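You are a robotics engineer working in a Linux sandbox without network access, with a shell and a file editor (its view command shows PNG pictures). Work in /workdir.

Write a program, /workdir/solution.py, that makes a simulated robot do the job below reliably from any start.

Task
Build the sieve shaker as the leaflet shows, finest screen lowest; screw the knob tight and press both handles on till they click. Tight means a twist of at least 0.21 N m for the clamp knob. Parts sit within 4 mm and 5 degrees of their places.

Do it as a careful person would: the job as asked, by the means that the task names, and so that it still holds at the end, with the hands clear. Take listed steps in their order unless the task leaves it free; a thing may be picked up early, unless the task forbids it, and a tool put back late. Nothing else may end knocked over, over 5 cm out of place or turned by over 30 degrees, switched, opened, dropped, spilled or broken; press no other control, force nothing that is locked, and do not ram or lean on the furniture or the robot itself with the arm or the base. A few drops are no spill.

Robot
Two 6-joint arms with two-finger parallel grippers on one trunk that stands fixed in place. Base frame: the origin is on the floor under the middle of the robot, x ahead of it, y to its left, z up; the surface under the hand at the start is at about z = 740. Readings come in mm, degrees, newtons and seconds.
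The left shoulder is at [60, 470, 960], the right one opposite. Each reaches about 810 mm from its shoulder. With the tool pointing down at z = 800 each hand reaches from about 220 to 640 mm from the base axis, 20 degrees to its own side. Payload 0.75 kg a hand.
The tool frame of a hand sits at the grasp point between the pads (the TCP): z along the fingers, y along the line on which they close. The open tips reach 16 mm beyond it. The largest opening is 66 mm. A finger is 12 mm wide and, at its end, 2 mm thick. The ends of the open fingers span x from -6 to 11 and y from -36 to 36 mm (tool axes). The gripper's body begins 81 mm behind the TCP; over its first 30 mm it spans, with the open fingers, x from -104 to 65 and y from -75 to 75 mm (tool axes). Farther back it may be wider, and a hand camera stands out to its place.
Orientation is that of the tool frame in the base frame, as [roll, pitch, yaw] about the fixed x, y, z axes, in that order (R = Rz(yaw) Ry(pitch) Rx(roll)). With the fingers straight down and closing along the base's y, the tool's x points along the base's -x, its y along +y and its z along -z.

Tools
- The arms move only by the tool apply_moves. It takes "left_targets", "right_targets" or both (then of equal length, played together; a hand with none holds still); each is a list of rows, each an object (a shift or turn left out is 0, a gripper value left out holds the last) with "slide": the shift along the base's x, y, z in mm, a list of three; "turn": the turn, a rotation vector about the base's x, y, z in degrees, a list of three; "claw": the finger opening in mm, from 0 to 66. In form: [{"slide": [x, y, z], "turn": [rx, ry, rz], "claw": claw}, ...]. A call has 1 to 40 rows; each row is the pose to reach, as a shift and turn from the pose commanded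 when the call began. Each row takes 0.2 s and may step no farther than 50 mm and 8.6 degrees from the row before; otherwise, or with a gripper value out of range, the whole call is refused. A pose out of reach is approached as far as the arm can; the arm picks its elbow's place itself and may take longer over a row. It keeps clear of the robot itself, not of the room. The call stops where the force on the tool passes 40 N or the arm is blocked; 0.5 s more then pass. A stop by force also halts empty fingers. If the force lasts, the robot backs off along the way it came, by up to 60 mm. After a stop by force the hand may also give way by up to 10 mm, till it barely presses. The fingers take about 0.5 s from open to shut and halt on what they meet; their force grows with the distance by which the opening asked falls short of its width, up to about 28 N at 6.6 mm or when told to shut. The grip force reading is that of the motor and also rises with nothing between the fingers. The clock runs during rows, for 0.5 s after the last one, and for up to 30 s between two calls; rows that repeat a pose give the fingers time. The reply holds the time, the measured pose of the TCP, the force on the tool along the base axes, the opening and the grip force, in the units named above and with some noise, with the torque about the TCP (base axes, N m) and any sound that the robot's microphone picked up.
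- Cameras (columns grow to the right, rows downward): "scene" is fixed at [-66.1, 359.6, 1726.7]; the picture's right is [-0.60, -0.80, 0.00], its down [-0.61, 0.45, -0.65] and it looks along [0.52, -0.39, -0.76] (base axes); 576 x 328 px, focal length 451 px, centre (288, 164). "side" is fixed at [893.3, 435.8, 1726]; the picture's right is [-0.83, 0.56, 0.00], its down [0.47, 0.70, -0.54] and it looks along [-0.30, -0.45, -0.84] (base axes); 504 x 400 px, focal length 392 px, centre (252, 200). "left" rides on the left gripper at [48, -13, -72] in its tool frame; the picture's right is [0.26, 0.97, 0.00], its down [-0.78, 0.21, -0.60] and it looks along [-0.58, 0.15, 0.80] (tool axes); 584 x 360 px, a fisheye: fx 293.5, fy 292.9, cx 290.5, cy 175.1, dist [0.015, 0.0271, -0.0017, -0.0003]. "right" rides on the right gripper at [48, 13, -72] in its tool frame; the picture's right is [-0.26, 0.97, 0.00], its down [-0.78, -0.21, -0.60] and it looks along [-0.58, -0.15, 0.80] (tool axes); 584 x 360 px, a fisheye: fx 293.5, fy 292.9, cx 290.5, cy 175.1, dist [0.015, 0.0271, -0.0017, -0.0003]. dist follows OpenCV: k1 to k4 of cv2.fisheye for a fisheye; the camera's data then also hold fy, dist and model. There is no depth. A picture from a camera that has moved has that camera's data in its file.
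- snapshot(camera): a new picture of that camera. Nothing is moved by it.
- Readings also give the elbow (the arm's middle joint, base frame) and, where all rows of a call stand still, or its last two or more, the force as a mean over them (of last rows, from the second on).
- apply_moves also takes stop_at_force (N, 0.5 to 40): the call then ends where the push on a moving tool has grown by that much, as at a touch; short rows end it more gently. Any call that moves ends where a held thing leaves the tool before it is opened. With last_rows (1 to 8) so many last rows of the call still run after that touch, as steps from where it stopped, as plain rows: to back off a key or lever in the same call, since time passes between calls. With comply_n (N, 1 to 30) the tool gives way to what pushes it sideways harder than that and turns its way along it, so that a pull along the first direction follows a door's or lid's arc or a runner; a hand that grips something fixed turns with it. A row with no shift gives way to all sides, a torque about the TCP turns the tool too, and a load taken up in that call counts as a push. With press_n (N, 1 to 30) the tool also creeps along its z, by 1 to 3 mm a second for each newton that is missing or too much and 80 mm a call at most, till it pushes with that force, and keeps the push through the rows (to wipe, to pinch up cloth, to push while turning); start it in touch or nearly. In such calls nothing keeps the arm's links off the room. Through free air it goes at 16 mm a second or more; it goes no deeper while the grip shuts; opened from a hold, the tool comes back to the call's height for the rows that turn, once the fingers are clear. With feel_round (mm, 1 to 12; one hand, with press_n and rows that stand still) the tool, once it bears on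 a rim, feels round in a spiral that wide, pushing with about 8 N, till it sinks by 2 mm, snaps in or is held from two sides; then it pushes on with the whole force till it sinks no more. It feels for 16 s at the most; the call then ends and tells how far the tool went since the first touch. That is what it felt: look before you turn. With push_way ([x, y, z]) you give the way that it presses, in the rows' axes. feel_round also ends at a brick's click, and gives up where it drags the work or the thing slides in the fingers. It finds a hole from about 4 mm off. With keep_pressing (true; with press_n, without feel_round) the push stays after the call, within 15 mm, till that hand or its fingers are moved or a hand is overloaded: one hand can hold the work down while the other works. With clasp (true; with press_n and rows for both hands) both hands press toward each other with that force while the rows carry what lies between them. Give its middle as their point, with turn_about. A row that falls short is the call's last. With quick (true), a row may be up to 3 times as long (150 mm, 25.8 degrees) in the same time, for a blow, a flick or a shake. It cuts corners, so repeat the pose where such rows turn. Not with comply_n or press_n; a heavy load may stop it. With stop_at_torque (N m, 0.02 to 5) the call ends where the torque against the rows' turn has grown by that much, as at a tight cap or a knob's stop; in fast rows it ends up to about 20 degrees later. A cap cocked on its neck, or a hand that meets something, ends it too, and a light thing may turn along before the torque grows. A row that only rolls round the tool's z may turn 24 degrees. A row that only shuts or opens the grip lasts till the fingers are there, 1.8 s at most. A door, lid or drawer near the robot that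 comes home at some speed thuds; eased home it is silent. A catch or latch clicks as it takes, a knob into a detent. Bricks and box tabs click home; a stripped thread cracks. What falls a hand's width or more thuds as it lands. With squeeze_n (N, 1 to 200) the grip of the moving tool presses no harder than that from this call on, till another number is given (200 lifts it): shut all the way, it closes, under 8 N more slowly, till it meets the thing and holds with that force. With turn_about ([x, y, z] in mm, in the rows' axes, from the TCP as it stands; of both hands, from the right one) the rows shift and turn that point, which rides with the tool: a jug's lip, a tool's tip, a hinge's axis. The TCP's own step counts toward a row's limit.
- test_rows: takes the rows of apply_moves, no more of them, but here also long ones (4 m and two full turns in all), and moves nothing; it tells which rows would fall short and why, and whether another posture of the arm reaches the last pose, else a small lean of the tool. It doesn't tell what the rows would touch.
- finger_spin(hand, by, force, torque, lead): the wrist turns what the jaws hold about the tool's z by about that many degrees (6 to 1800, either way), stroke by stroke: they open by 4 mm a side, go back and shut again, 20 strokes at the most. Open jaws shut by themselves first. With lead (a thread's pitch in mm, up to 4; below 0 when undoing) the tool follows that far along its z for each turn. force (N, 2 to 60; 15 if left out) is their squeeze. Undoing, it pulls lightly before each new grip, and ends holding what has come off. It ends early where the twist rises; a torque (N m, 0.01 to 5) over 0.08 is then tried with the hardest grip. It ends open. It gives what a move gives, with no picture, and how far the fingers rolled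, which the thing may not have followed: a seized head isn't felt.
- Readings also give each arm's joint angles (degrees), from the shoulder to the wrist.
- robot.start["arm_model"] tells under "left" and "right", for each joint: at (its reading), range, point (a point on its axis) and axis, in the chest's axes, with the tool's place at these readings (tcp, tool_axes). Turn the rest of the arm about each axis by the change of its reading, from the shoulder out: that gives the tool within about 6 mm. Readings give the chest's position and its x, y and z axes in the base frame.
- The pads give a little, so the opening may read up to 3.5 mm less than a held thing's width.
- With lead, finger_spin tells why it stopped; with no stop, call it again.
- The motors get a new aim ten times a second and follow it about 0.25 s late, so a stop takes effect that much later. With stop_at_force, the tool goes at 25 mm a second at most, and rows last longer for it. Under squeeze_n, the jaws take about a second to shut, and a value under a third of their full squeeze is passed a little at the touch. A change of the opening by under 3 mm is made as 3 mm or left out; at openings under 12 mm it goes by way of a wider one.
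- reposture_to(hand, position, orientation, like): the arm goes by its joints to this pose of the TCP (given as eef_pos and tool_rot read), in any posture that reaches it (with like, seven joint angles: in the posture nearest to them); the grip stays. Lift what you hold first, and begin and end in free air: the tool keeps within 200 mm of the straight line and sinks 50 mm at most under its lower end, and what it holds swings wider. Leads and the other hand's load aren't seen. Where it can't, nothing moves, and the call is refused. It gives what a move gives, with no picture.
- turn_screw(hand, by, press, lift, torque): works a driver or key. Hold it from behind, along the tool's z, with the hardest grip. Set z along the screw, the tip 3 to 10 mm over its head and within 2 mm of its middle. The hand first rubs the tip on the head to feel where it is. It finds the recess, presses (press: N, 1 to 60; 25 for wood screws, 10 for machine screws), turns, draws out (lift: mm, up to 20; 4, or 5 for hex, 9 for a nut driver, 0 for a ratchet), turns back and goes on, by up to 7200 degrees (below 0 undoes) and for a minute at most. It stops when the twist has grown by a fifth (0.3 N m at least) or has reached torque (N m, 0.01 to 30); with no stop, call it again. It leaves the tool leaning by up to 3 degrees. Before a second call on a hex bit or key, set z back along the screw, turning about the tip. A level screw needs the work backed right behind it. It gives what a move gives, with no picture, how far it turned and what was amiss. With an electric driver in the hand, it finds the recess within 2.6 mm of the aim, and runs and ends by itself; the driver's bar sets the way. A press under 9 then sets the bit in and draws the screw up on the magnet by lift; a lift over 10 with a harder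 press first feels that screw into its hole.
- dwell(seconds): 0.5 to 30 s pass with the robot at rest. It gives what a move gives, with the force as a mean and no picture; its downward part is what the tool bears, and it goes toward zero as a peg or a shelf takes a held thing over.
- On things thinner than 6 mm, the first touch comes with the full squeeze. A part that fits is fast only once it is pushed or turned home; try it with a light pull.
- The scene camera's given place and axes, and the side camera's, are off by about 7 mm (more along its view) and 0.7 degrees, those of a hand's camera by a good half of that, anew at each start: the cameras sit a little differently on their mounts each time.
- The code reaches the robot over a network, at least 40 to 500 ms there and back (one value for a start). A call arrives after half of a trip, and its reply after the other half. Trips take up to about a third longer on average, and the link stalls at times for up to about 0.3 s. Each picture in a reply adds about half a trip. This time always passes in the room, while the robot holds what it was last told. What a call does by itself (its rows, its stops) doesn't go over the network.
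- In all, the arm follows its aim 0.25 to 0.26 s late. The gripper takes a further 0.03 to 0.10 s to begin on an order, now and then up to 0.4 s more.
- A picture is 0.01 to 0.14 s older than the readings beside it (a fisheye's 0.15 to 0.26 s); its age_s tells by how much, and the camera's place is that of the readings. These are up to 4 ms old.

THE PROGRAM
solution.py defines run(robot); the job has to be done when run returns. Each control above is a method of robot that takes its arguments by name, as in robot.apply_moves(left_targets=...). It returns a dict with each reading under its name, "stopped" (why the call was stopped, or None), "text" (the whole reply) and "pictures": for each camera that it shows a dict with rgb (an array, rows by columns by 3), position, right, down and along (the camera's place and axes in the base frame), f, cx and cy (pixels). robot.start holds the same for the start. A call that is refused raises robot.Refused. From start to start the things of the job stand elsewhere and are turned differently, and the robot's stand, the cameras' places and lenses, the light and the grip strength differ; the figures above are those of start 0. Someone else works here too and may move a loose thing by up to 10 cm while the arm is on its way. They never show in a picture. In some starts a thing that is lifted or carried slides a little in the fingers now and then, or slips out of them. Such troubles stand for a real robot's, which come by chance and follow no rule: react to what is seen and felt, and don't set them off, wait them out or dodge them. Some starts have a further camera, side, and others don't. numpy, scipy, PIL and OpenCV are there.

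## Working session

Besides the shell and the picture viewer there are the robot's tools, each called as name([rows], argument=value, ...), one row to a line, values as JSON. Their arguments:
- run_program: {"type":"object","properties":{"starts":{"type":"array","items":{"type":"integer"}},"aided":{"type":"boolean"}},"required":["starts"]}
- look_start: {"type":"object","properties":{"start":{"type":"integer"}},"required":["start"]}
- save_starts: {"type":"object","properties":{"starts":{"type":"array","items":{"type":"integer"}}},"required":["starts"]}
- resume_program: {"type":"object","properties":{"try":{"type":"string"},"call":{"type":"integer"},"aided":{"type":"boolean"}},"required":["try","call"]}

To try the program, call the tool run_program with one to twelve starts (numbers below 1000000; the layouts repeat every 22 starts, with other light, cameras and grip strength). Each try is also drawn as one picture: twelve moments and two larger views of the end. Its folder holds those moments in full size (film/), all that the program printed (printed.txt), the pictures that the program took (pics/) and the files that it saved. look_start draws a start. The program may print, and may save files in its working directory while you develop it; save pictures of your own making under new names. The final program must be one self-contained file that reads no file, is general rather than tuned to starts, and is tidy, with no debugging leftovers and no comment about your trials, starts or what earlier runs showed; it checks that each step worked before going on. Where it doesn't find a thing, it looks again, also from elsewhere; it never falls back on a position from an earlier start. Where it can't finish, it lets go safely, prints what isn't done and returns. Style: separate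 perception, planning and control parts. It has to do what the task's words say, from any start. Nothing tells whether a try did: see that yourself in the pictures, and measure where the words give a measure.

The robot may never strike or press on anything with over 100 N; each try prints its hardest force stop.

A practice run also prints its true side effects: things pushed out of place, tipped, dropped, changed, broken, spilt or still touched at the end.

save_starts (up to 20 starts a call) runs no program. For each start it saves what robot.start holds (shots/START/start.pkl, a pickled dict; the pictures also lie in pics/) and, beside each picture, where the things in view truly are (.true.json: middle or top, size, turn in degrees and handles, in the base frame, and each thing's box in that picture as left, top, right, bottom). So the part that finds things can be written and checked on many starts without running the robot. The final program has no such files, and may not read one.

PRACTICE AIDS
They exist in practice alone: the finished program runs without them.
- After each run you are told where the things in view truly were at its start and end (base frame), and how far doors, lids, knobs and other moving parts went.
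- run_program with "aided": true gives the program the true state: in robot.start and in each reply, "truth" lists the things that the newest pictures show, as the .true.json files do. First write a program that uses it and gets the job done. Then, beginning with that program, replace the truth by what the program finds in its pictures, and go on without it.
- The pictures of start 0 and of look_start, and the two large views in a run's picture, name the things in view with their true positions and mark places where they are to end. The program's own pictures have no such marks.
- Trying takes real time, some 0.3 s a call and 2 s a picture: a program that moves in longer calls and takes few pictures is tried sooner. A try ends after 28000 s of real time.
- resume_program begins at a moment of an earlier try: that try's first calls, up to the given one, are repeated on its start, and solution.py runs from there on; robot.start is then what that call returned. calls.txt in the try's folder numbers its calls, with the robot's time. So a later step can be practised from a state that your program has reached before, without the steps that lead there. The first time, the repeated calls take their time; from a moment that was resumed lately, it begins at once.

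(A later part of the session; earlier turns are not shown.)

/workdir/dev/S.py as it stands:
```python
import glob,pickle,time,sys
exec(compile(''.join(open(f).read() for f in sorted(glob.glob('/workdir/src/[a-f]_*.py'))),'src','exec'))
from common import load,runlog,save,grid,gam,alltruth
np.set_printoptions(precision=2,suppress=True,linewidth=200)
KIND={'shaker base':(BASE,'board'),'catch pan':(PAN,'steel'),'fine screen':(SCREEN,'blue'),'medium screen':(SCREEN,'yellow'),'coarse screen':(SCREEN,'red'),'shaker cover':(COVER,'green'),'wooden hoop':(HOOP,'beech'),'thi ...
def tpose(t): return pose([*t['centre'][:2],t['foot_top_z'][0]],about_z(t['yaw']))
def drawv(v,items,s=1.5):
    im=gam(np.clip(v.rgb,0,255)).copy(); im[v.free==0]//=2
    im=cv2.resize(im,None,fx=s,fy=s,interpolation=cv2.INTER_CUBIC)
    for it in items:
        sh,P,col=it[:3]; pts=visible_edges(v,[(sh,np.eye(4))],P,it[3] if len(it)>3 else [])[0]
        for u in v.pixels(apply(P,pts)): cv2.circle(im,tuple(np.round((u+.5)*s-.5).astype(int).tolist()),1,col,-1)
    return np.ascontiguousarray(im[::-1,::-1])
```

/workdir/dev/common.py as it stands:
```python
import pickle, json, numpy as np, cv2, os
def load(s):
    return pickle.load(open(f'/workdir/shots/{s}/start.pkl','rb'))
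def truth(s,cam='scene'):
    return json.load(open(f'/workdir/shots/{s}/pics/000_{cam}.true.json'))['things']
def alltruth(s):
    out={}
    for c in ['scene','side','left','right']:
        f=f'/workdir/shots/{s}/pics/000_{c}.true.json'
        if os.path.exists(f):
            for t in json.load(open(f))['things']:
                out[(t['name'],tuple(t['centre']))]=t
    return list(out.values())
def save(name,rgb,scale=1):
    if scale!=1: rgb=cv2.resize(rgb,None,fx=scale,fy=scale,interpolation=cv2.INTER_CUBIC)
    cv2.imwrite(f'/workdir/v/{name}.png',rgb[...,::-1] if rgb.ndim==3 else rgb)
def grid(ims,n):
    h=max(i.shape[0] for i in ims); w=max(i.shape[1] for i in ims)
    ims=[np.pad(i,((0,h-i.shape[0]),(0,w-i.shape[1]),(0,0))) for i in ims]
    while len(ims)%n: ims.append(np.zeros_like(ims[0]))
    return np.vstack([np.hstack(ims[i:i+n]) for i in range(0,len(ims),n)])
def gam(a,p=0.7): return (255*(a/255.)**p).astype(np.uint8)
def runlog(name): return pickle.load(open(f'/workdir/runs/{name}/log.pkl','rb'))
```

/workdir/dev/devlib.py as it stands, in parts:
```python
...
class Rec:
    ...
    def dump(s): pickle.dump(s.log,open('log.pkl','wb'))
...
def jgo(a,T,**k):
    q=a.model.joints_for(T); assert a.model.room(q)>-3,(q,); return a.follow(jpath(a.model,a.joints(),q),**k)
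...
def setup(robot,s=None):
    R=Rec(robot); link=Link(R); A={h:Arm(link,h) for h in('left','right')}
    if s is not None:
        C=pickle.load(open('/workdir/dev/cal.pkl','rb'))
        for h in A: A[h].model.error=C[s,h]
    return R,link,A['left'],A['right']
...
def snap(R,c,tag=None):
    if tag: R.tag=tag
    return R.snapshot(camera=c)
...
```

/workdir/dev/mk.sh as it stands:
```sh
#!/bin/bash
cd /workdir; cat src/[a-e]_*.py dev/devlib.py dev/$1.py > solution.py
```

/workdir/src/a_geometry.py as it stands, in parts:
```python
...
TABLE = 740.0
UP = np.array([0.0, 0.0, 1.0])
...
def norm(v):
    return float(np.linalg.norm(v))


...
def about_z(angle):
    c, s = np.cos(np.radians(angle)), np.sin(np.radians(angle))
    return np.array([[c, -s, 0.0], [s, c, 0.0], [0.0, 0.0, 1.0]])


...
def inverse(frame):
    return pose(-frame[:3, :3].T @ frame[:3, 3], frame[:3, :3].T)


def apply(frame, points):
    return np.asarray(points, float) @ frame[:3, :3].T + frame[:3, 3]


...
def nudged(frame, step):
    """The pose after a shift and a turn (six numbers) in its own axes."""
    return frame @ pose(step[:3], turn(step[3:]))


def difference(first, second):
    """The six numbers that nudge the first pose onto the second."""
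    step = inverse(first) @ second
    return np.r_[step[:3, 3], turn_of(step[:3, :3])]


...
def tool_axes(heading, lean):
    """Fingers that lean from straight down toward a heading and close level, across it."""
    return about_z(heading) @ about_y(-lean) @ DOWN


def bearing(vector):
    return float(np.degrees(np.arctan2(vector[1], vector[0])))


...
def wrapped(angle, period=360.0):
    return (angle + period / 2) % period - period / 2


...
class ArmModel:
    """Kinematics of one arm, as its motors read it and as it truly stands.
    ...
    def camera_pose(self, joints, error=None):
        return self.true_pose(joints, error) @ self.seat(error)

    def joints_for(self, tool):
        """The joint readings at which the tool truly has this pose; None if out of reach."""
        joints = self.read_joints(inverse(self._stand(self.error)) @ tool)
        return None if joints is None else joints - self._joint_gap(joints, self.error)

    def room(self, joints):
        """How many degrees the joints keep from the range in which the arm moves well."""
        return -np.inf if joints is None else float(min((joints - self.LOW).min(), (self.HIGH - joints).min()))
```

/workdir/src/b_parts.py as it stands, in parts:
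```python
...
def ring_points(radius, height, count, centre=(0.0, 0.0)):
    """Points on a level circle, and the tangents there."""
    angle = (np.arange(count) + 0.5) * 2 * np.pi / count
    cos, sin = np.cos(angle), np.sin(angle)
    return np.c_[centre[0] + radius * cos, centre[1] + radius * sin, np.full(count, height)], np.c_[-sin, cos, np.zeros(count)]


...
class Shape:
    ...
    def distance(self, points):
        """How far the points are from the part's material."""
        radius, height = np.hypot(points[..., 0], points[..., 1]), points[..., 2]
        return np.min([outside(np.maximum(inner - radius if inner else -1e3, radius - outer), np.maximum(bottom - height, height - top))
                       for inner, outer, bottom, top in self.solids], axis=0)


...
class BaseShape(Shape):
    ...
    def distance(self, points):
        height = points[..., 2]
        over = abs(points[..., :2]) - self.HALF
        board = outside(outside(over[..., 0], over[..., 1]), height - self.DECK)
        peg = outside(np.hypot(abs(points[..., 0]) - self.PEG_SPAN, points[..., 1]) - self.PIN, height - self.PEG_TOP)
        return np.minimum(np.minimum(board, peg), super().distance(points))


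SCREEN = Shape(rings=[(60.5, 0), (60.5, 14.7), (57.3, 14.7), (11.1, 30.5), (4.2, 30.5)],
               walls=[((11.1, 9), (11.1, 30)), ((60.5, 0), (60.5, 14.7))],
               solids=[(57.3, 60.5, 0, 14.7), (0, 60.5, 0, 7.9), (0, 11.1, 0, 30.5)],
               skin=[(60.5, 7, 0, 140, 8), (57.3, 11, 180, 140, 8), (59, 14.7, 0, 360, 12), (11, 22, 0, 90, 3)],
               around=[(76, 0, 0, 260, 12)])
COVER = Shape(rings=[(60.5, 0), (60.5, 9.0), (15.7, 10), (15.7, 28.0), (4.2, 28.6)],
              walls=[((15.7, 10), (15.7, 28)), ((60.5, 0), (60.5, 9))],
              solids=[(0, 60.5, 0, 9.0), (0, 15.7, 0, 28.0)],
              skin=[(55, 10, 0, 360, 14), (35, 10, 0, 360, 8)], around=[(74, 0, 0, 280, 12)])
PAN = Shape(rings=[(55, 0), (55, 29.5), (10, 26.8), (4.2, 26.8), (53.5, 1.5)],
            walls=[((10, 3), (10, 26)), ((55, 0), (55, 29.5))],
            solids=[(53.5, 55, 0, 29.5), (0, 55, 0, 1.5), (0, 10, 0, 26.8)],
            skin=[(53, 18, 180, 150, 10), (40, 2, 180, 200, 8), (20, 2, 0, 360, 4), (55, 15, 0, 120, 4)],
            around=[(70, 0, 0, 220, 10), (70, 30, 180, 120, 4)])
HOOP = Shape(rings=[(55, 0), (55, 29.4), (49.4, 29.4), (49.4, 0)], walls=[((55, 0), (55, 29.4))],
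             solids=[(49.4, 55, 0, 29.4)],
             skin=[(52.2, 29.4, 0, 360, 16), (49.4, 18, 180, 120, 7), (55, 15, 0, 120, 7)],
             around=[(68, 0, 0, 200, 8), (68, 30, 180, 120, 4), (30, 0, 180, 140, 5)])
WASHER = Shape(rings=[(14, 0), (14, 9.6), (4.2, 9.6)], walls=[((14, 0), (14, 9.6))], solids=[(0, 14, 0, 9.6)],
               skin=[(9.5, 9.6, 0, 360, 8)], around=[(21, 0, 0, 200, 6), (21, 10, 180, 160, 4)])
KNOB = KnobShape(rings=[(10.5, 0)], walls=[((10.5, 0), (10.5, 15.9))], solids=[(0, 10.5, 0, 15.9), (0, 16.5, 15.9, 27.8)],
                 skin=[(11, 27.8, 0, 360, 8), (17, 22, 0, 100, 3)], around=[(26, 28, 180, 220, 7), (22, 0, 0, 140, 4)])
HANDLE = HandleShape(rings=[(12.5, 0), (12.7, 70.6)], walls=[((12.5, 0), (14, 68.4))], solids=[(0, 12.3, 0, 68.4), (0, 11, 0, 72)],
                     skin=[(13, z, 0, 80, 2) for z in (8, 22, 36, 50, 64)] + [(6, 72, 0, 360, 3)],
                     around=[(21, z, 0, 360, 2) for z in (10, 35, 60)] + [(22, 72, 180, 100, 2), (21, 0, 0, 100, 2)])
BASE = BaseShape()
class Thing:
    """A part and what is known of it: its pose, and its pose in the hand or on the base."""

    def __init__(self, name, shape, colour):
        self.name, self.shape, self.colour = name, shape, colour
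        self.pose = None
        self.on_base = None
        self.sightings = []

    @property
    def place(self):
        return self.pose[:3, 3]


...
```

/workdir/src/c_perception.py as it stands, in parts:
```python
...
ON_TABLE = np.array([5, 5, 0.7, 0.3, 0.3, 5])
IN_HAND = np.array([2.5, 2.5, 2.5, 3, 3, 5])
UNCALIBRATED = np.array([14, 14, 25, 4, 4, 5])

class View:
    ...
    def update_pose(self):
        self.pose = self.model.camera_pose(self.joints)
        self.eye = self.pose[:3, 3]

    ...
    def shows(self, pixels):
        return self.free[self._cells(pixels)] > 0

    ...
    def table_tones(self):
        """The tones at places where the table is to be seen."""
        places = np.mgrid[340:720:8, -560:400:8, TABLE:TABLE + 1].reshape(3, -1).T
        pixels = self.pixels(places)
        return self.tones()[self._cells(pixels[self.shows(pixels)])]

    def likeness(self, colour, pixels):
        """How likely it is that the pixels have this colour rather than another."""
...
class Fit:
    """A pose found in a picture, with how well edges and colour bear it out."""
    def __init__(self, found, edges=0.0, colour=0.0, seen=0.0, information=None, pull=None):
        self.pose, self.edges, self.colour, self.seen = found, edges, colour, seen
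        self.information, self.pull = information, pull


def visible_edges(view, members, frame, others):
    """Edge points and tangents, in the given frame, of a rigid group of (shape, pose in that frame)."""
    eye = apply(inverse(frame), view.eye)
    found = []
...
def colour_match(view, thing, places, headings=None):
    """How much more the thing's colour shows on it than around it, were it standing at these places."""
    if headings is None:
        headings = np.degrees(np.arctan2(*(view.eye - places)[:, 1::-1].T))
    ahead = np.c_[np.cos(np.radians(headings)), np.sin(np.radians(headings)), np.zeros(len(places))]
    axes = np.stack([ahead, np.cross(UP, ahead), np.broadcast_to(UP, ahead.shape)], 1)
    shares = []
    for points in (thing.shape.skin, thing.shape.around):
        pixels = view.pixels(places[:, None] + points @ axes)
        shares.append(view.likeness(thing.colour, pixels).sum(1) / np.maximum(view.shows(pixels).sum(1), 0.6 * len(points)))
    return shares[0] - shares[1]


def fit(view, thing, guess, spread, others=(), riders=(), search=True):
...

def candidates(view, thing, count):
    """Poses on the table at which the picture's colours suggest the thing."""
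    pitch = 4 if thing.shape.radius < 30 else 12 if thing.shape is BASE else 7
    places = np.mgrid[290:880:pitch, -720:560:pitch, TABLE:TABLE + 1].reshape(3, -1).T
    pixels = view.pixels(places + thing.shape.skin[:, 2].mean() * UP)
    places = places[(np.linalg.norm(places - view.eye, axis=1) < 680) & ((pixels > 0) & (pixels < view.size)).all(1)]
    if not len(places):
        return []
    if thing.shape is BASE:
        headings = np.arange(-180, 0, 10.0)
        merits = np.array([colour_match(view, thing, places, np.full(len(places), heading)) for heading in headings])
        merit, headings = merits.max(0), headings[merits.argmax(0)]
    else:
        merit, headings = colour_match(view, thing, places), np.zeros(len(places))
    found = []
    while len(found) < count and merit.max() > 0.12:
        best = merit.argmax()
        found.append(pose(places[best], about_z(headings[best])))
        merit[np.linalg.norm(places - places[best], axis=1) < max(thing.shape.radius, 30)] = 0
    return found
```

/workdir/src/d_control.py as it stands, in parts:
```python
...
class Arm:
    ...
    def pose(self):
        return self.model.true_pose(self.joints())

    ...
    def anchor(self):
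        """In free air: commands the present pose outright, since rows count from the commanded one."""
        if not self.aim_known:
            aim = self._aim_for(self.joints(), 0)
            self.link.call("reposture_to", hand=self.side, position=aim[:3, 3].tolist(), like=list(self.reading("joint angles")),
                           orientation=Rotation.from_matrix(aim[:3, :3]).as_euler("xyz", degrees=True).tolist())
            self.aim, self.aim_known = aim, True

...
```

View /workdir/v/a.png

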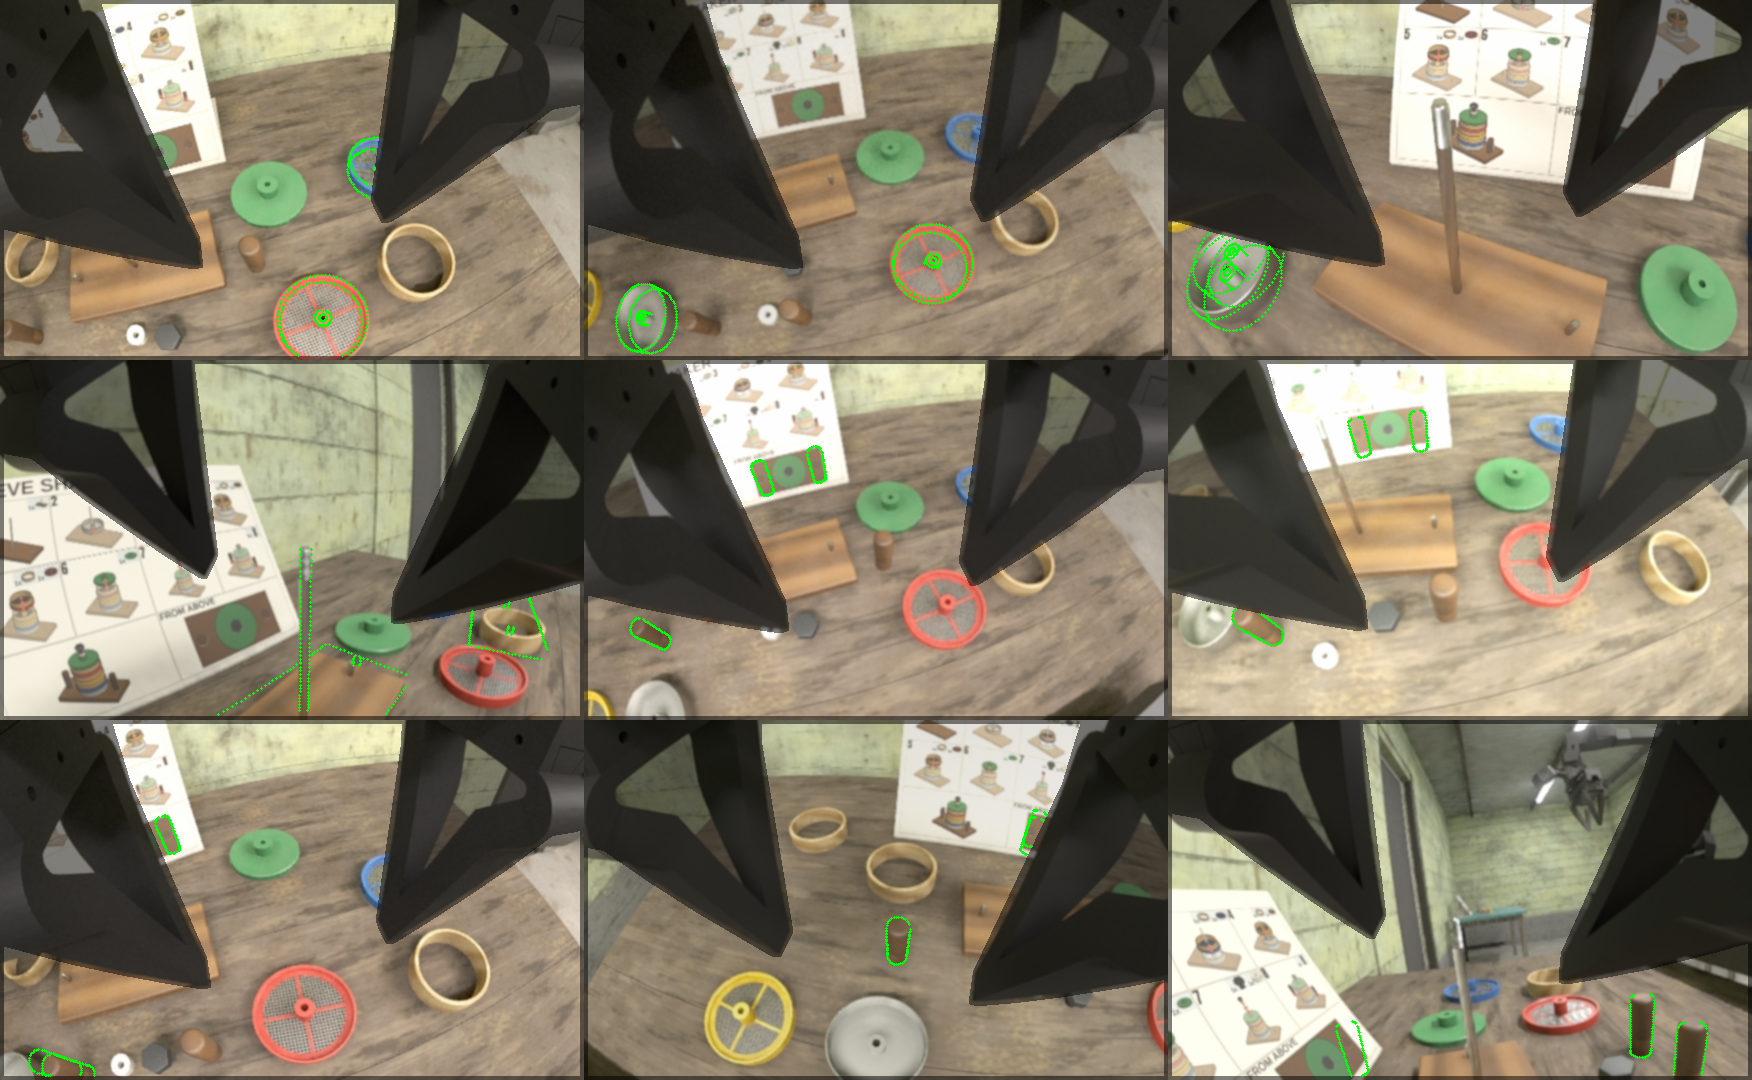

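```bash
cd /workdir/src && python3 - <<'EOF'
s=open('c_perception.py').read()
s=s.replace('''    shares = []
    for points in (thing.shape.skin, thing.shape.around):
        pixels = view.pixels(places[:, None] + points @ axes)
        shares.append(view.likeness(thing.colour, pixels).sum(1) / np.maximum(view.shows(pixels).sum(1), 0.6 * len(points)))
    return shares[0] - shares[1]
''','''    shares = []
    for points, colours in ((thing.shape.skin, {thing.colour}), (thing.shape.around, {thing.colour, "white"})):
        pixels = view.pixels(places[:, None] + points @ axes)
        shares.append(sum(view.likeness(colour, pixels) for colour in colours).sum(1)
                      / np.maximum(view.shows(pixels).sum(1), 0.6 * len(points)))
    return shares[0] - shares[1]
''')
s=s.replace('''def candidates(view, thing, count):
    """Poses on the table at which the picture's colours suggest the thing."""''','''def candidates(view, thing, count, heights=(0,)):
    """Poses at these heights over the table at which the picture's colours suggest the thing."""''')
s=s.replace('''    places = np.mgrid[290:880:pitch, -720:560:pitch, TABLE:TABLE + 1].reshape(3, -1).T
''','''    places = np.vstack([np.mgrid[290:880:pitch, -720:560:pitch, TABLE:TABLE + 1].reshape(3, -1).T + height * UP for height in heights])
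''')
s=s.replace("UNCALIBRATED = np.array([14, 14, 25, 4, 4, 5])","UNCALIBRATED = np.array([6, 6, 9, 3.5, 3.5, 5])")
s=s.replace('''        self.information, self.pull = information, pull
''','''        self.information, self.pull = information, pull

    @property
    def merit(self):
        return self.edges + 0.5 * self.colour
''')
s+='''class Sighting:
    """Where a thing lay relative to a hand camera, kept for calibrating the arm."""

    def __init__(self, view, thing, found):
        self.model, self.joints = view.model, view.joints
        self.stay, self.turns = (thing, thing.moves), thing.shape is BASE
        information = found.information + np.diag(np.array([30, 30, 30, 8, 8, 8.0]) ** -2)
        self.seen = inverse(view.pose) @ nudged(found.pose, np.linalg.solve(information, found.pull))
        slack = 0.4 + 0.002 * norm(self.seen[:3, 3])
        covariance = 2 * np.linalg.inv(information) + np.diag(np.array([slack] * 3 + [0.35] * 3) ** 2)
        self.whiten = np.linalg.cholesky(np.linalg.inv(covariance)).T

    def misfit(self, camera, stand):
        """The weighted gap to a thing that stands on the table at x, y and heading."""
        found = camera @ self.seen
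        heading = bearing(found[:, 0])
        heading += wrapped(stand[2] - heading, 180) if self.turns else 0
        return self.whiten @ difference(found, pose((stand[0], stand[1], TABLE), about_z(heading)))


def calibrate(models, sightings, rounds):
    """Fits the arms' errors so that all sightings put each thing at one place, flat on the table."""
    count = ArmModel.SEAT.start
    stays = {stay: index for index, stay in enumerate(dict.fromkeys(sighting.stay for sighting in sightings))}
    stands = np.zeros((len(stays), 3))
    for stay, index in stays.items():
        seen = [s.model.camera_pose(s.joints) @ s.seen for s in sightings if s.stay == stay]
        stands[index] = *np.median([found[:2, 3] for found in seen], 0), bearing(seen[-1][:, 0])
    spread = np.r_[np.tile(ArmModel.ERROR_SPREAD[:count], len(models)), np.full(stands.size, 1e3)]
    for remaining in range(rounds, 0, -1):
        information = np.diag(spread ** -2.0)
        pull = -np.r_[np.concatenate([model.error[:count] for model in models]), np.zeros(stands.size)] / spread ** 2
        cameras = {}
        for s in sightings:
            if id(s.joints) not in cameras:
                tweaks = np.vstack([0 * s.model.error, 0.01 * np.eye(len(s.model.error))[:count]])
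                cameras[id(s.joints)] = [s.model.camera_pose(s.joints, s.model.error + tweak) for tweak in tweaks]
            camera, *tweaked = cameras[id(s.joints)]
            stand = stands[stays[s.stay]]
            gap = s.misfit(camera, stand)
            slopes = (np.array([s.misfit(other, stand) for other in tweaked] + [s.misfit(camera, stand + e) for e in 0.01 * np.eye(3)]) - gap) / 0.01
            cells = np.r_[models.index(s.model) * count + np.arange(count), len(models) * count + 3 * stays[s.stay] + np.arange(3)]
            weight = 1 / (1 + gap @ gap / (3.0 * remaining) ** 2)
            information[np.ix_(cells, cells)] += weight * slopes @ slopes.T
            pull[cells] -= weight * slopes @ gap
        step = np.linalg.solve(information, pull)
        for index, model in enumerate(models):
            model.error[:count] += step[index * count:(index + 1) * count]
        stands += step[len(models) * count:].reshape(-1, 3)


def upright(frame, height=TABLE):
    return pose((frame[0, 3], frame[1, 3], height), about_z(bearing(frame[:, 0])))


class World:
    """What the hand cameras have shown of the parts."""

    CELL = 5.0
    CORNER = np.array([200.0, -800.0])

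    def __init__(self, models):
        self.models = models
        self.base = Thing("base", BASE, "board")
        self.screens = [Thing(f"{grade} screen", SCREEN, colour)
                        for grade, colour in (("fine", "blue"), ("medium", "yellow"), ("coarse", "red"))]
        self.cover, self.pan = Thing("cover", COVER, "green"), Thing("pan", PAN, "steel")
        self.hoops = [Thing("hoop", HOOP, "beech") for _ in range(3)]
        self.washer, self.knob = Thing("washer", WASHER, "white"), Thing("knob", KNOB, "black")
        self.handles = [Thing("handle", HANDLE, "walnut") for _ in range(2)]
        self.things = [*self.screens, self.cover, self.base, *self.hoops, self.pan, self.washer, self.knob, *self.handles]
        self.sightings = []
        self.table_tones = {}
        self.leaflet_distance = np.full((160, 300), 1e3, np.float32)

    def located(self, besides=()):
        return [thing for thing in self.things if thing.pose is not None and thing not in besides]

    def riders(self):
        return [thing for thing in self.things if thing.on_base is not None]

    def put(self, thing, frame):
        """Notes a thing's pose; one that lies elsewhere than before has been moved."""
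        if thing.pose is not None and norm(thing.place - frame[:3, 3]) > 7:
            thing.moves += 1
        thing.pose = frame
        if thing is self.base:
            for rider in self.riders():
                rider.pose = frame @ rider.on_base

    def fit(self, view, thing, guess, spread, search=True):
        """Fits a thing, allowing for what hides it; the base is fitted with all that is on it."""
        riders = self.riders() if thing is self.base else []
        others = [(other.shape, other.pose) for other in self.located([thing] + riders)]
        spread = spread * [1, 1, 1, 1, 1, 4 if thing is self.knob else 1]
        return fit(view, thing, guess, spread, others, [(rider.shape, rider.on_base) for rider in riders], search)

    @staticmethod
    def credible(thing, found, least_seen=0.3):
        plain = thing.shape in (PAN, KNOB, BASE)
        return found.seen >= least_seen and found.edges >= (0.33 if plain else 0.42) and found.merit >= (0.5 if plain else 0.6)

    def accept(self, view, thing, found):
        self.put(thing, upright(found.pose))
        if thing.shape.radius > 40 and found.seen > 0.55 and found.edges > 0.45:
            self.sightings.append(Sighting(view, thing, found))

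    def track(self, view, thing):
        """Looks for a thing on the table near where it was; tells whether it is there."""
        found = self.fit(view, thing, upright(thing.pose), ON_TABLE)
        if self.credible(thing, found):
            self.accept(view, thing, found)
        return self.credible(thing, found)

    def is_taken(self, thing, frame):
        """Whether another thing is known to stand where this one would."""
        core = apply(frame, np.vstack([ring_points(0.5 * min(thing.shape.radius, 60), 5, 8)[0], [(0, 0, 5)]]))
        return any((other.shape.distance(apply(inverse(other.pose), core)) < 0).any()
                   or norm(other.place - frame[:3, 3]) < min(other.shape.radius, 55) for other in self.located([thing]))

    def search(self, views, thing):
        """Looks for a thing all over these pictures; the place that most of them agree on wins."""
        hits = []
        for view in views:
            guesses = [guess for guess in candidates(view, thing, 7) if not self.is_taken(thing, guess)]
            for guess in guesses[:3]:
                found = self.fit(view, thing, guess, ON_TABLE)
                if self.credible(thing, found, 0.5) and not self.is_taken(thing, found.pose) and self.leaflet_gap(found.pose[:2, 3]) > 0:
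                    hits.append((view, found))
        groups = [dict(hit for hit in hits if norm(hit[1].pose[:2, 3] - centre.pose[:2, 3]) < 7) for _, centre in hits]
        if not groups:
            return False
        group = max(groups, key=lambda group: sum(found.merit ** 3 * found.seen for found in group.values()))
        for view, found in sorted(group.items(), key=lambda hit: hit[1].seen / norm(hit[0].eye - hit[1].pose[:3, 3])):
            self.accept(view, thing, found)
        return True

    def first_calibration(self, views):
        """Calibrates the arms on the brightly coloured discs, which can be found while the cameras are far off."""
        for model in self.models:
            own = [view for view in views if view.model is model]
            self.table_tones[model] = np.median(np.vstack([view.table_tones() for view in own]), 0)
        for view in views:
            view.table_tone = self.table_tones[view.model]
            for thing in self.screens + [self.cover]:
                fits = [fit(view, thing, guess, UNCALIBRATED) for guess in candidates(view, thing, 2, range(-54, 55, 18))]
                found = max(fits, key=lambda found: found.merit, default=Fit(None))
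                if found.seen > 0.6 and found.edges > 0.52 and found.colour > 0.5:
                    self.sightings.append(Sighting(view, thing, found))
        self.recalibrate(views, 5)

    def recalibrate(self, views=(), rounds=2):
        if self.sightings:
            calibrate(self.models, self.sightings, rounds)
        for view in views:
            view.update_pose()

    def map_leaflet(self, views):
        """Marks the ground that shows as white paper in most of the pictures."""
        cells = np.indices(self.leaflet_distance.shape).transpose(1, 2, 0) * self.CELL + self.CORNER
        places = np.dstack([cells, np.full(cells.shape[:2], TABLE)])
        paper = shown = 0
        for view in views:
            pixels = view.pixels(places)
            paper, shown = paper + view.likeness("white", pixels), shown + view.shows(pixels)
        covered = cv2.morphologyEx(np.uint8((paper > 0.6 * shown) & (shown > 1)), cv2.MORPH_CLOSE, np.ones((5, 5), np.uint8))
        count, labels, stats, _ = cv2.connectedComponentsWithStats(covered * (cells[..., 0] > 600).astype(np.uint8))
        if count > 1:
            ground = np.ones(covered.shape, np.uint8)
            cv2.fillConvexPoly(ground, cv2.convexHull(cv2.findNonZero(np.uint8(labels == 1 + stats[1:, cv2.CC_STAT_AREA].argmax()))), 0)
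            self.leaflet_distance = self.CELL * cv2.distanceTransform(ground, cv2.DIST_L2, 5)

    def leaflet_gap(self, points):
        cells = np.clip(np.rint((points[..., :2] - self.CORNER) / self.CELL), 0, np.array(self.leaflet_distance.shape) - 1).astype(int)
        return self.leaflet_distance[cells[..., 0], cells[..., 1]]


'''
open('c_perception.py','w').write(s)
s=open('b_parts.py').read()
s=s.replace("        self.sightings = []\n","        self.moves = 0\n").replace("its pose, and its pose in the hand or on the base.","its pose, its pose on the base once mounted, how often it was moved.")
open('b_parts.py','w').write(s)
EOF
git -C /workdir init -q 2>/dev/null; mv d_control.py e_control.py
cd /workdir/dev; cat > x5.py <<'EOF'
SURVEY={'right':[((400,-400,990),-15,8,66),((470,-430,930),10,22,50),((420,-300,960),35,5,36),((400,-200,1000),25,18,66),((330,-130,960),55,10,50),((340,-380,900),60,25,66)],
 'left':[((350,100,990),-35,15,66),((330,190,930),-60,12,50),((440,230,970),-10,14,36),((430,340,930),-25,25,66),((330,330,960),5,5,50),((300,260,900),-35,30,66)]}
def run(robot):
    R,link,l,r=setup(robot)
    try:
        l.anchor(); r.anchor()
        for a in(l,r):
            for p,hd,ln,w in SURVEY[a.side]:
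                jgo(a,pose(p,tool_axes(hd,ln)),claw=w,relax=True); snap(R,a.side,'survey')
            if a is l: jgo(a,pose((300,400,1020),tool_axes(-10,10)))
    finally: R.dump()
EOF
./mk.sh x5; python3 -c "
from S import *
exec(open('x5.py').read())
for h in SURVEY:
    m=ArmModel(h)
    for p,hd,ln,w in SURVEY[h]: q=m.joints_for(pose(p,tool_axes(hd,ln))); print(h,q,m.room(q))
"
```

```text
right [ 13.85  -5.15 109.89  -4.14  68.29  30.15] 39.85321803660634
right [  4.59   2.59 115.63   3.15  39.92  -7.44] 23.91573043735299
right [ 24.84   6.93 100.86   0.96  67.29 -10.5 ] 50.712280881567594
right [40.65  4.23 98.26 -5.51 60.26 17.66] 44.2550352321335
right [51.25 10.38 96.61  0.73 63.03 -4.03] 47.029129630532196
right [  4.07 -10.83 138.87  31.65  41.85 -77.94] 25.849307705805245
left [-53.96  13.13  87.58   5.32  65.17 -20.59] 49.16840621469831
left [-44.4    3.66 112.08  -4.03  52.77  17.72] 36.76631885152693
left [-34.87  11.02  94.31   6.61  62.08 -27.32] 46.083975018163564
left [-17.82  -2.01 122.21  -5.27  35.09  10.84] 19.086477547509446
left [-29.25  -9.5  120.35   3.1   65.05 -35.46] 35.50066499396383
left [-43.99 -13.1  143.08  12.71  20.8  -19.71] 4.797029601398812
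```

```bash
cd /workdir; ls; wc -l src/* dev/*; cat src/a_geometry.py
```

```text
dev
pics
runs
shots
solution.py
src
start0
v
      201 src/a_geometry.py
      214 src/b_parts.py
      469 src/c_perception.py
      104 src/e_control.py
      590 dev/D.pkl
   554704 dev/F.pkl
   584007 dev/F2.pkl
    54320 dev/G.pkl
   548779 dev/R.pkl
       13 dev/S.py
        1 dev/V.npy
        8 dev/cal.pkl
       32 dev/cal0.py
       11 dev/col.py
       23 dev/col2.py
       23 dev/common.py
       14 dev/conv.py
       60 dev/devlib.py
       56 dev/fing.py
       13 dev/fric.py
      141 dev/geo.py
       11 dev/geo2.py
       26 dev/kin.py
       29 dev/kin2.py
        2 dev/mk.sh
       98 dev/mounts.pkl
      918 dev/o0.pkl
      999 dev/o1.pkl
       22 dev/ov.py
       12 dev/sh.py
       21 dev/t1.py
        5 dev/t1r.py
        9 dev/t2.py
       68 dev/vis0.py
       19 dev/x1.py
       15 dev/x2.py
       19 dev/x3.py
       19 dev/x4.py
       11 dev/x5.py
      109 dev/xlib.py
  1746195 total
"""Builds the sieve shaker: pan, screens and hoops, cover, washer, clamp knob and handles.

Lengths are in mm and angles in degrees.  A pose is a 4 x 4 matrix in the robot's base frame.
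"""
import itertools

import cv2
import numpy as np
from scipy.spatial.transform import Rotation

# ======================================================================================
# Geometry
# ======================================================================================

TABLE = 740.0
UP = np.array([0.0, 0.0, 1.0])
DOWN = np.diag([-1.0, 1.0, -1.0])


def norm(v):
    return float(np.linalg.norm(v))


def skew(v):
    return np.array([[0.0, -v[2], v[1]], [v[2], 0.0, -v[0]], [-v[1], v[0], 0.0]])


def turn(vector):
    """The rotation matrix of a rotation vector."""
    return cv2.Rodrigues(np.radians(np.array(vector, float)))[0]


def turn_of(matrix):
    """The rotation vector of a rotation matrix."""
    axis = 0.5 * np.array([matrix[2, 1] - matrix[1, 2], matrix[0, 2] - matrix[2, 0], matrix[1, 0] - matrix[0, 1]])
    sine, cosine = norm(axis), 0.5 * (np.trace(matrix) - 1)
    if cosine < -0.99:
        return Rotation.from_matrix(matrix).as_rotvec(degrees=True)
    return np.degrees(axis * np.arctan2(sine, cosine) / max(sine, 1e-12))


def about_y(angle):
    c, s = np.cos(np.radians(angle)), np.sin(np.radians(angle))
    return np.array([[c, 0.0, s], [0.0, 1.0, 0.0], [-s, 0.0, c]])


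def about_z(angle):
    c, s = np.cos(np.radians(angle)), np.sin(np.radians(angle))
    return np.array([[c, -s, 0.0], [s, c, 0.0], [0.0, 0.0, 1.0]])


def pose(position=(0, 0, 0), axes=None):
    result = np.eye(4)
    result[:3, 3] = position
    if axes is not None:
        result[:3, :3] = axes
    return result


def inverse(frame):
    return pose(-frame[:3, :3].T @ frame[:3, 3], frame[:3, :3].T)


def apply(frame, points):
    return np.asarray(points, float) @ frame[:3, :3].T + frame[:3, 3]


def shifted(frame, shift):
    return pose(frame[:3, 3] + shift, frame[:3, :3])


def nudged(frame, step):
    """The pose after a shift and a turn (six numbers) in its own axes."""
    return frame @ pose(step[:3], turn(step[3:]))


def difference(first, second):
    """The six numbers that nudge the first pose onto the second."""
    step = inverse(first) @ second
    return np.r_[step[:3, 3], turn_of(step[:3, :3])]


def blend(first, second, share):
    spin = turn_of(second[:3, :3] @ first[:3, :3].T)
    return pose(first[:3, 3] + share * (second[:3, 3] - first[:3, 3]), turn(share * spin) @ first[:3, :3])


def tool_axes(heading, lean):
    """Fingers that lean from straight down toward a heading and close level, across it."""
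    return about_z(heading) @ about_y(-lean) @ DOWN


def bearing(vector):
    return float(np.degrees(np.arctan2(vector[1], vector[0])))


def direction(angle):
    return about_z(angle)[:, 0]


def wrapped(angle, period=360.0):
    return (angle + period / 2) % period - period / 2


def tilt(frame):
    return float(np.degrees(np.arccos(np.clip(frame[2, 2], -1, 1))))


def orthonormal(matrix):
    u, _, vt = np.linalg.svd(matrix)
    return u @ vt


class ArmModel:
    """Kinematics of one arm, as its motors read it and as it truly stands.

    `error` holds the gap between the two: joint zeros (6), the shoulder's place (3) and
    tilt (2), the give of four joints under gravity (4) and the camera's seat (6).
    """

    UPPER, CRANK, FORE, HAND = 305.85, 11.23, 300.0, 199.7
    ERROR_SPREAD = np.array([1.6] * 6 + [4.0] * 3 + [0.4] * 2 + [0.1, 0.1, 0.4, 0.4] + [3.0] * 3 + [0.3] * 3)
    SEAT = slice(15, 21)
    LOW = np.array([-120.0, -45.0, 31.0, -160.0, 16.0, -165.0])
    HIGH = np.array([120.0, 65.0, 165.0, 160.0, 118.0, 165.0])

    def __init__(self, side):
        self.side = side
        self.sign = 1.0 if side == "right" else -1.0
        self.shoulder = np.array([60.0, -470.0 * self.sign, 960.0])
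        self.error = np.zeros(len(self.ERROR_SPREAD))
        s = self.sign
        axes = np.array([[-0.2559 * s, 0.9667, 0], [-0.7757, -0.2053 * s, -0.5968], [-0.5769, -0.1528 * s, 0.8024]])
        self.drawn_seat = pose((48.5, 13.1 * s, -72.7), orthonormal(axes.T))

    def links(self, joints):
        """The elbow, the wrist, the six joint axes and the tool's pose."""
        waist = about_z(joints[0])
        elbow = self.shoulder + waist @ about_y(joints[1] + self.CRANK)[:, 2] * self.UPPER
        forearm = waist @ about_y(joints[1] + joints[2])
        wrist = elbow + forearm[:, 2] * self.FORE
        rolled = forearm @ about_z(joints[3])
        hand = rolled @ about_y(joints[4]) @ about_z(joints[5])
        axes = np.array([UP, waist[:, 1], waist[:, 1], forearm[:, 2], rolled[:, 1], hand[:, 2]])
        return elbow, wrist, axes, pose(wrist + hand[:, 2] * self.HAND, hand)

    def read_pose(self, joints):
        return self.links(joints)[3]

    def read_joints(self, tool):
        """The joints for a tool pose, with the wrist's pitch positive; None if out of reach."""
        reach = tool[:3, 3] - tool[:3, 2] * self.HAND - self.shoulder
        cosine = (reach @ reach - self.UPPER ** 2 - self.FORE ** 2) / (2 * self.UPPER * self.FORE)
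        if abs(cosine) > 1:
            return None
        bend = np.arccos(cosine)
        rise = np.arctan2(np.hypot(*reach[:2]), reach[2]) - np.arctan2(self.FORE * np.sin(bend), self.UPPER + self.FORE * cosine)
        waist, shoulder, elbow = bearing(reach), np.degrees(rise) - self.CRANK, np.degrees(bend) + self.CRANK
        hand = (about_z(waist) @ about_y(shoulder + elbow)).T @ tool[:3, :3]
        return np.array([waist, shoulder, elbow, bearing(hand[:, 2]), tilt(hand), bearing([-hand[2, 0], hand[2, 1]])])

    def weight_torques(self, joints):
        """What gravity puts on each joint, in N m."""
        elbow, wrist, axes, tool = self.links(joints)
        masses = np.array([0.8, 0.55, 0.45, 0.12, 0.6]) * 9.81e-3
        centres = np.array([0.35 * self.shoulder + 0.65 * elbow, 0.6 * elbow + 0.4 * wrist, 0.15 * elbow + 0.85 * wrist,
                            wrist + 50 * tool[:3, 2], wrist + 110 * tool[:3, 2] - 22 * tool[:3, 0]])
        torques = np.zeros(6)
        for joint, pivot, first in ((1, self.shoulder, 0), (2, elbow, 1), (3, wrist, 3), (4, wrist, 3)):
            lever = masses[first:] @ (centres[first:] - pivot)
            torques[joint] = axes[joint, 1] * lever[0] - axes[joint, 0] * lever[1]
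        return torques

    def _stand(self, error):
        return pose(self.shoulder + error[6:9], turn([error[9], error[10], 0])) @ pose(-self.shoulder)

    def _joint_gap(self, joints, error):
        return error[:6] + np.r_[0, error[11:15], 0] * self.weight_torques(joints)

    def true_pose(self, joints, error=None):
        error = self.error if error is None else error
        return self._stand(error) @ self.read_pose(joints + self._joint_gap(joints, error))

    def seat(self, error=None):
        """The camera's pose in the tool's frame."""
        step = (self.error if error is None else error)[self.SEAT]
        return pose(self.drawn_seat[:3, 3] + step[:3], turn(step[3:]) @ self.drawn_seat[:3, :3])

    def camera_pose(self, joints, error=None):
        return self.true_pose(joints, error) @ self.seat(error)

    def joints_for(self, tool):
        """The joint readings at which the tool truly has this pose; None if out of reach."""
        joints = self.read_joints(inverse(self._stand(self.error)) @ tool)
        return None if joints is None else joints - self._joint_gap(joints, self.error)

    def room(self, joints):
        """How many degrees the joints keep from the range in which the arm moves well."""
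        return -np.inf if joints is None else float(min((joints - self.LOW).min(), (self.HIGH - joints).min()))
```

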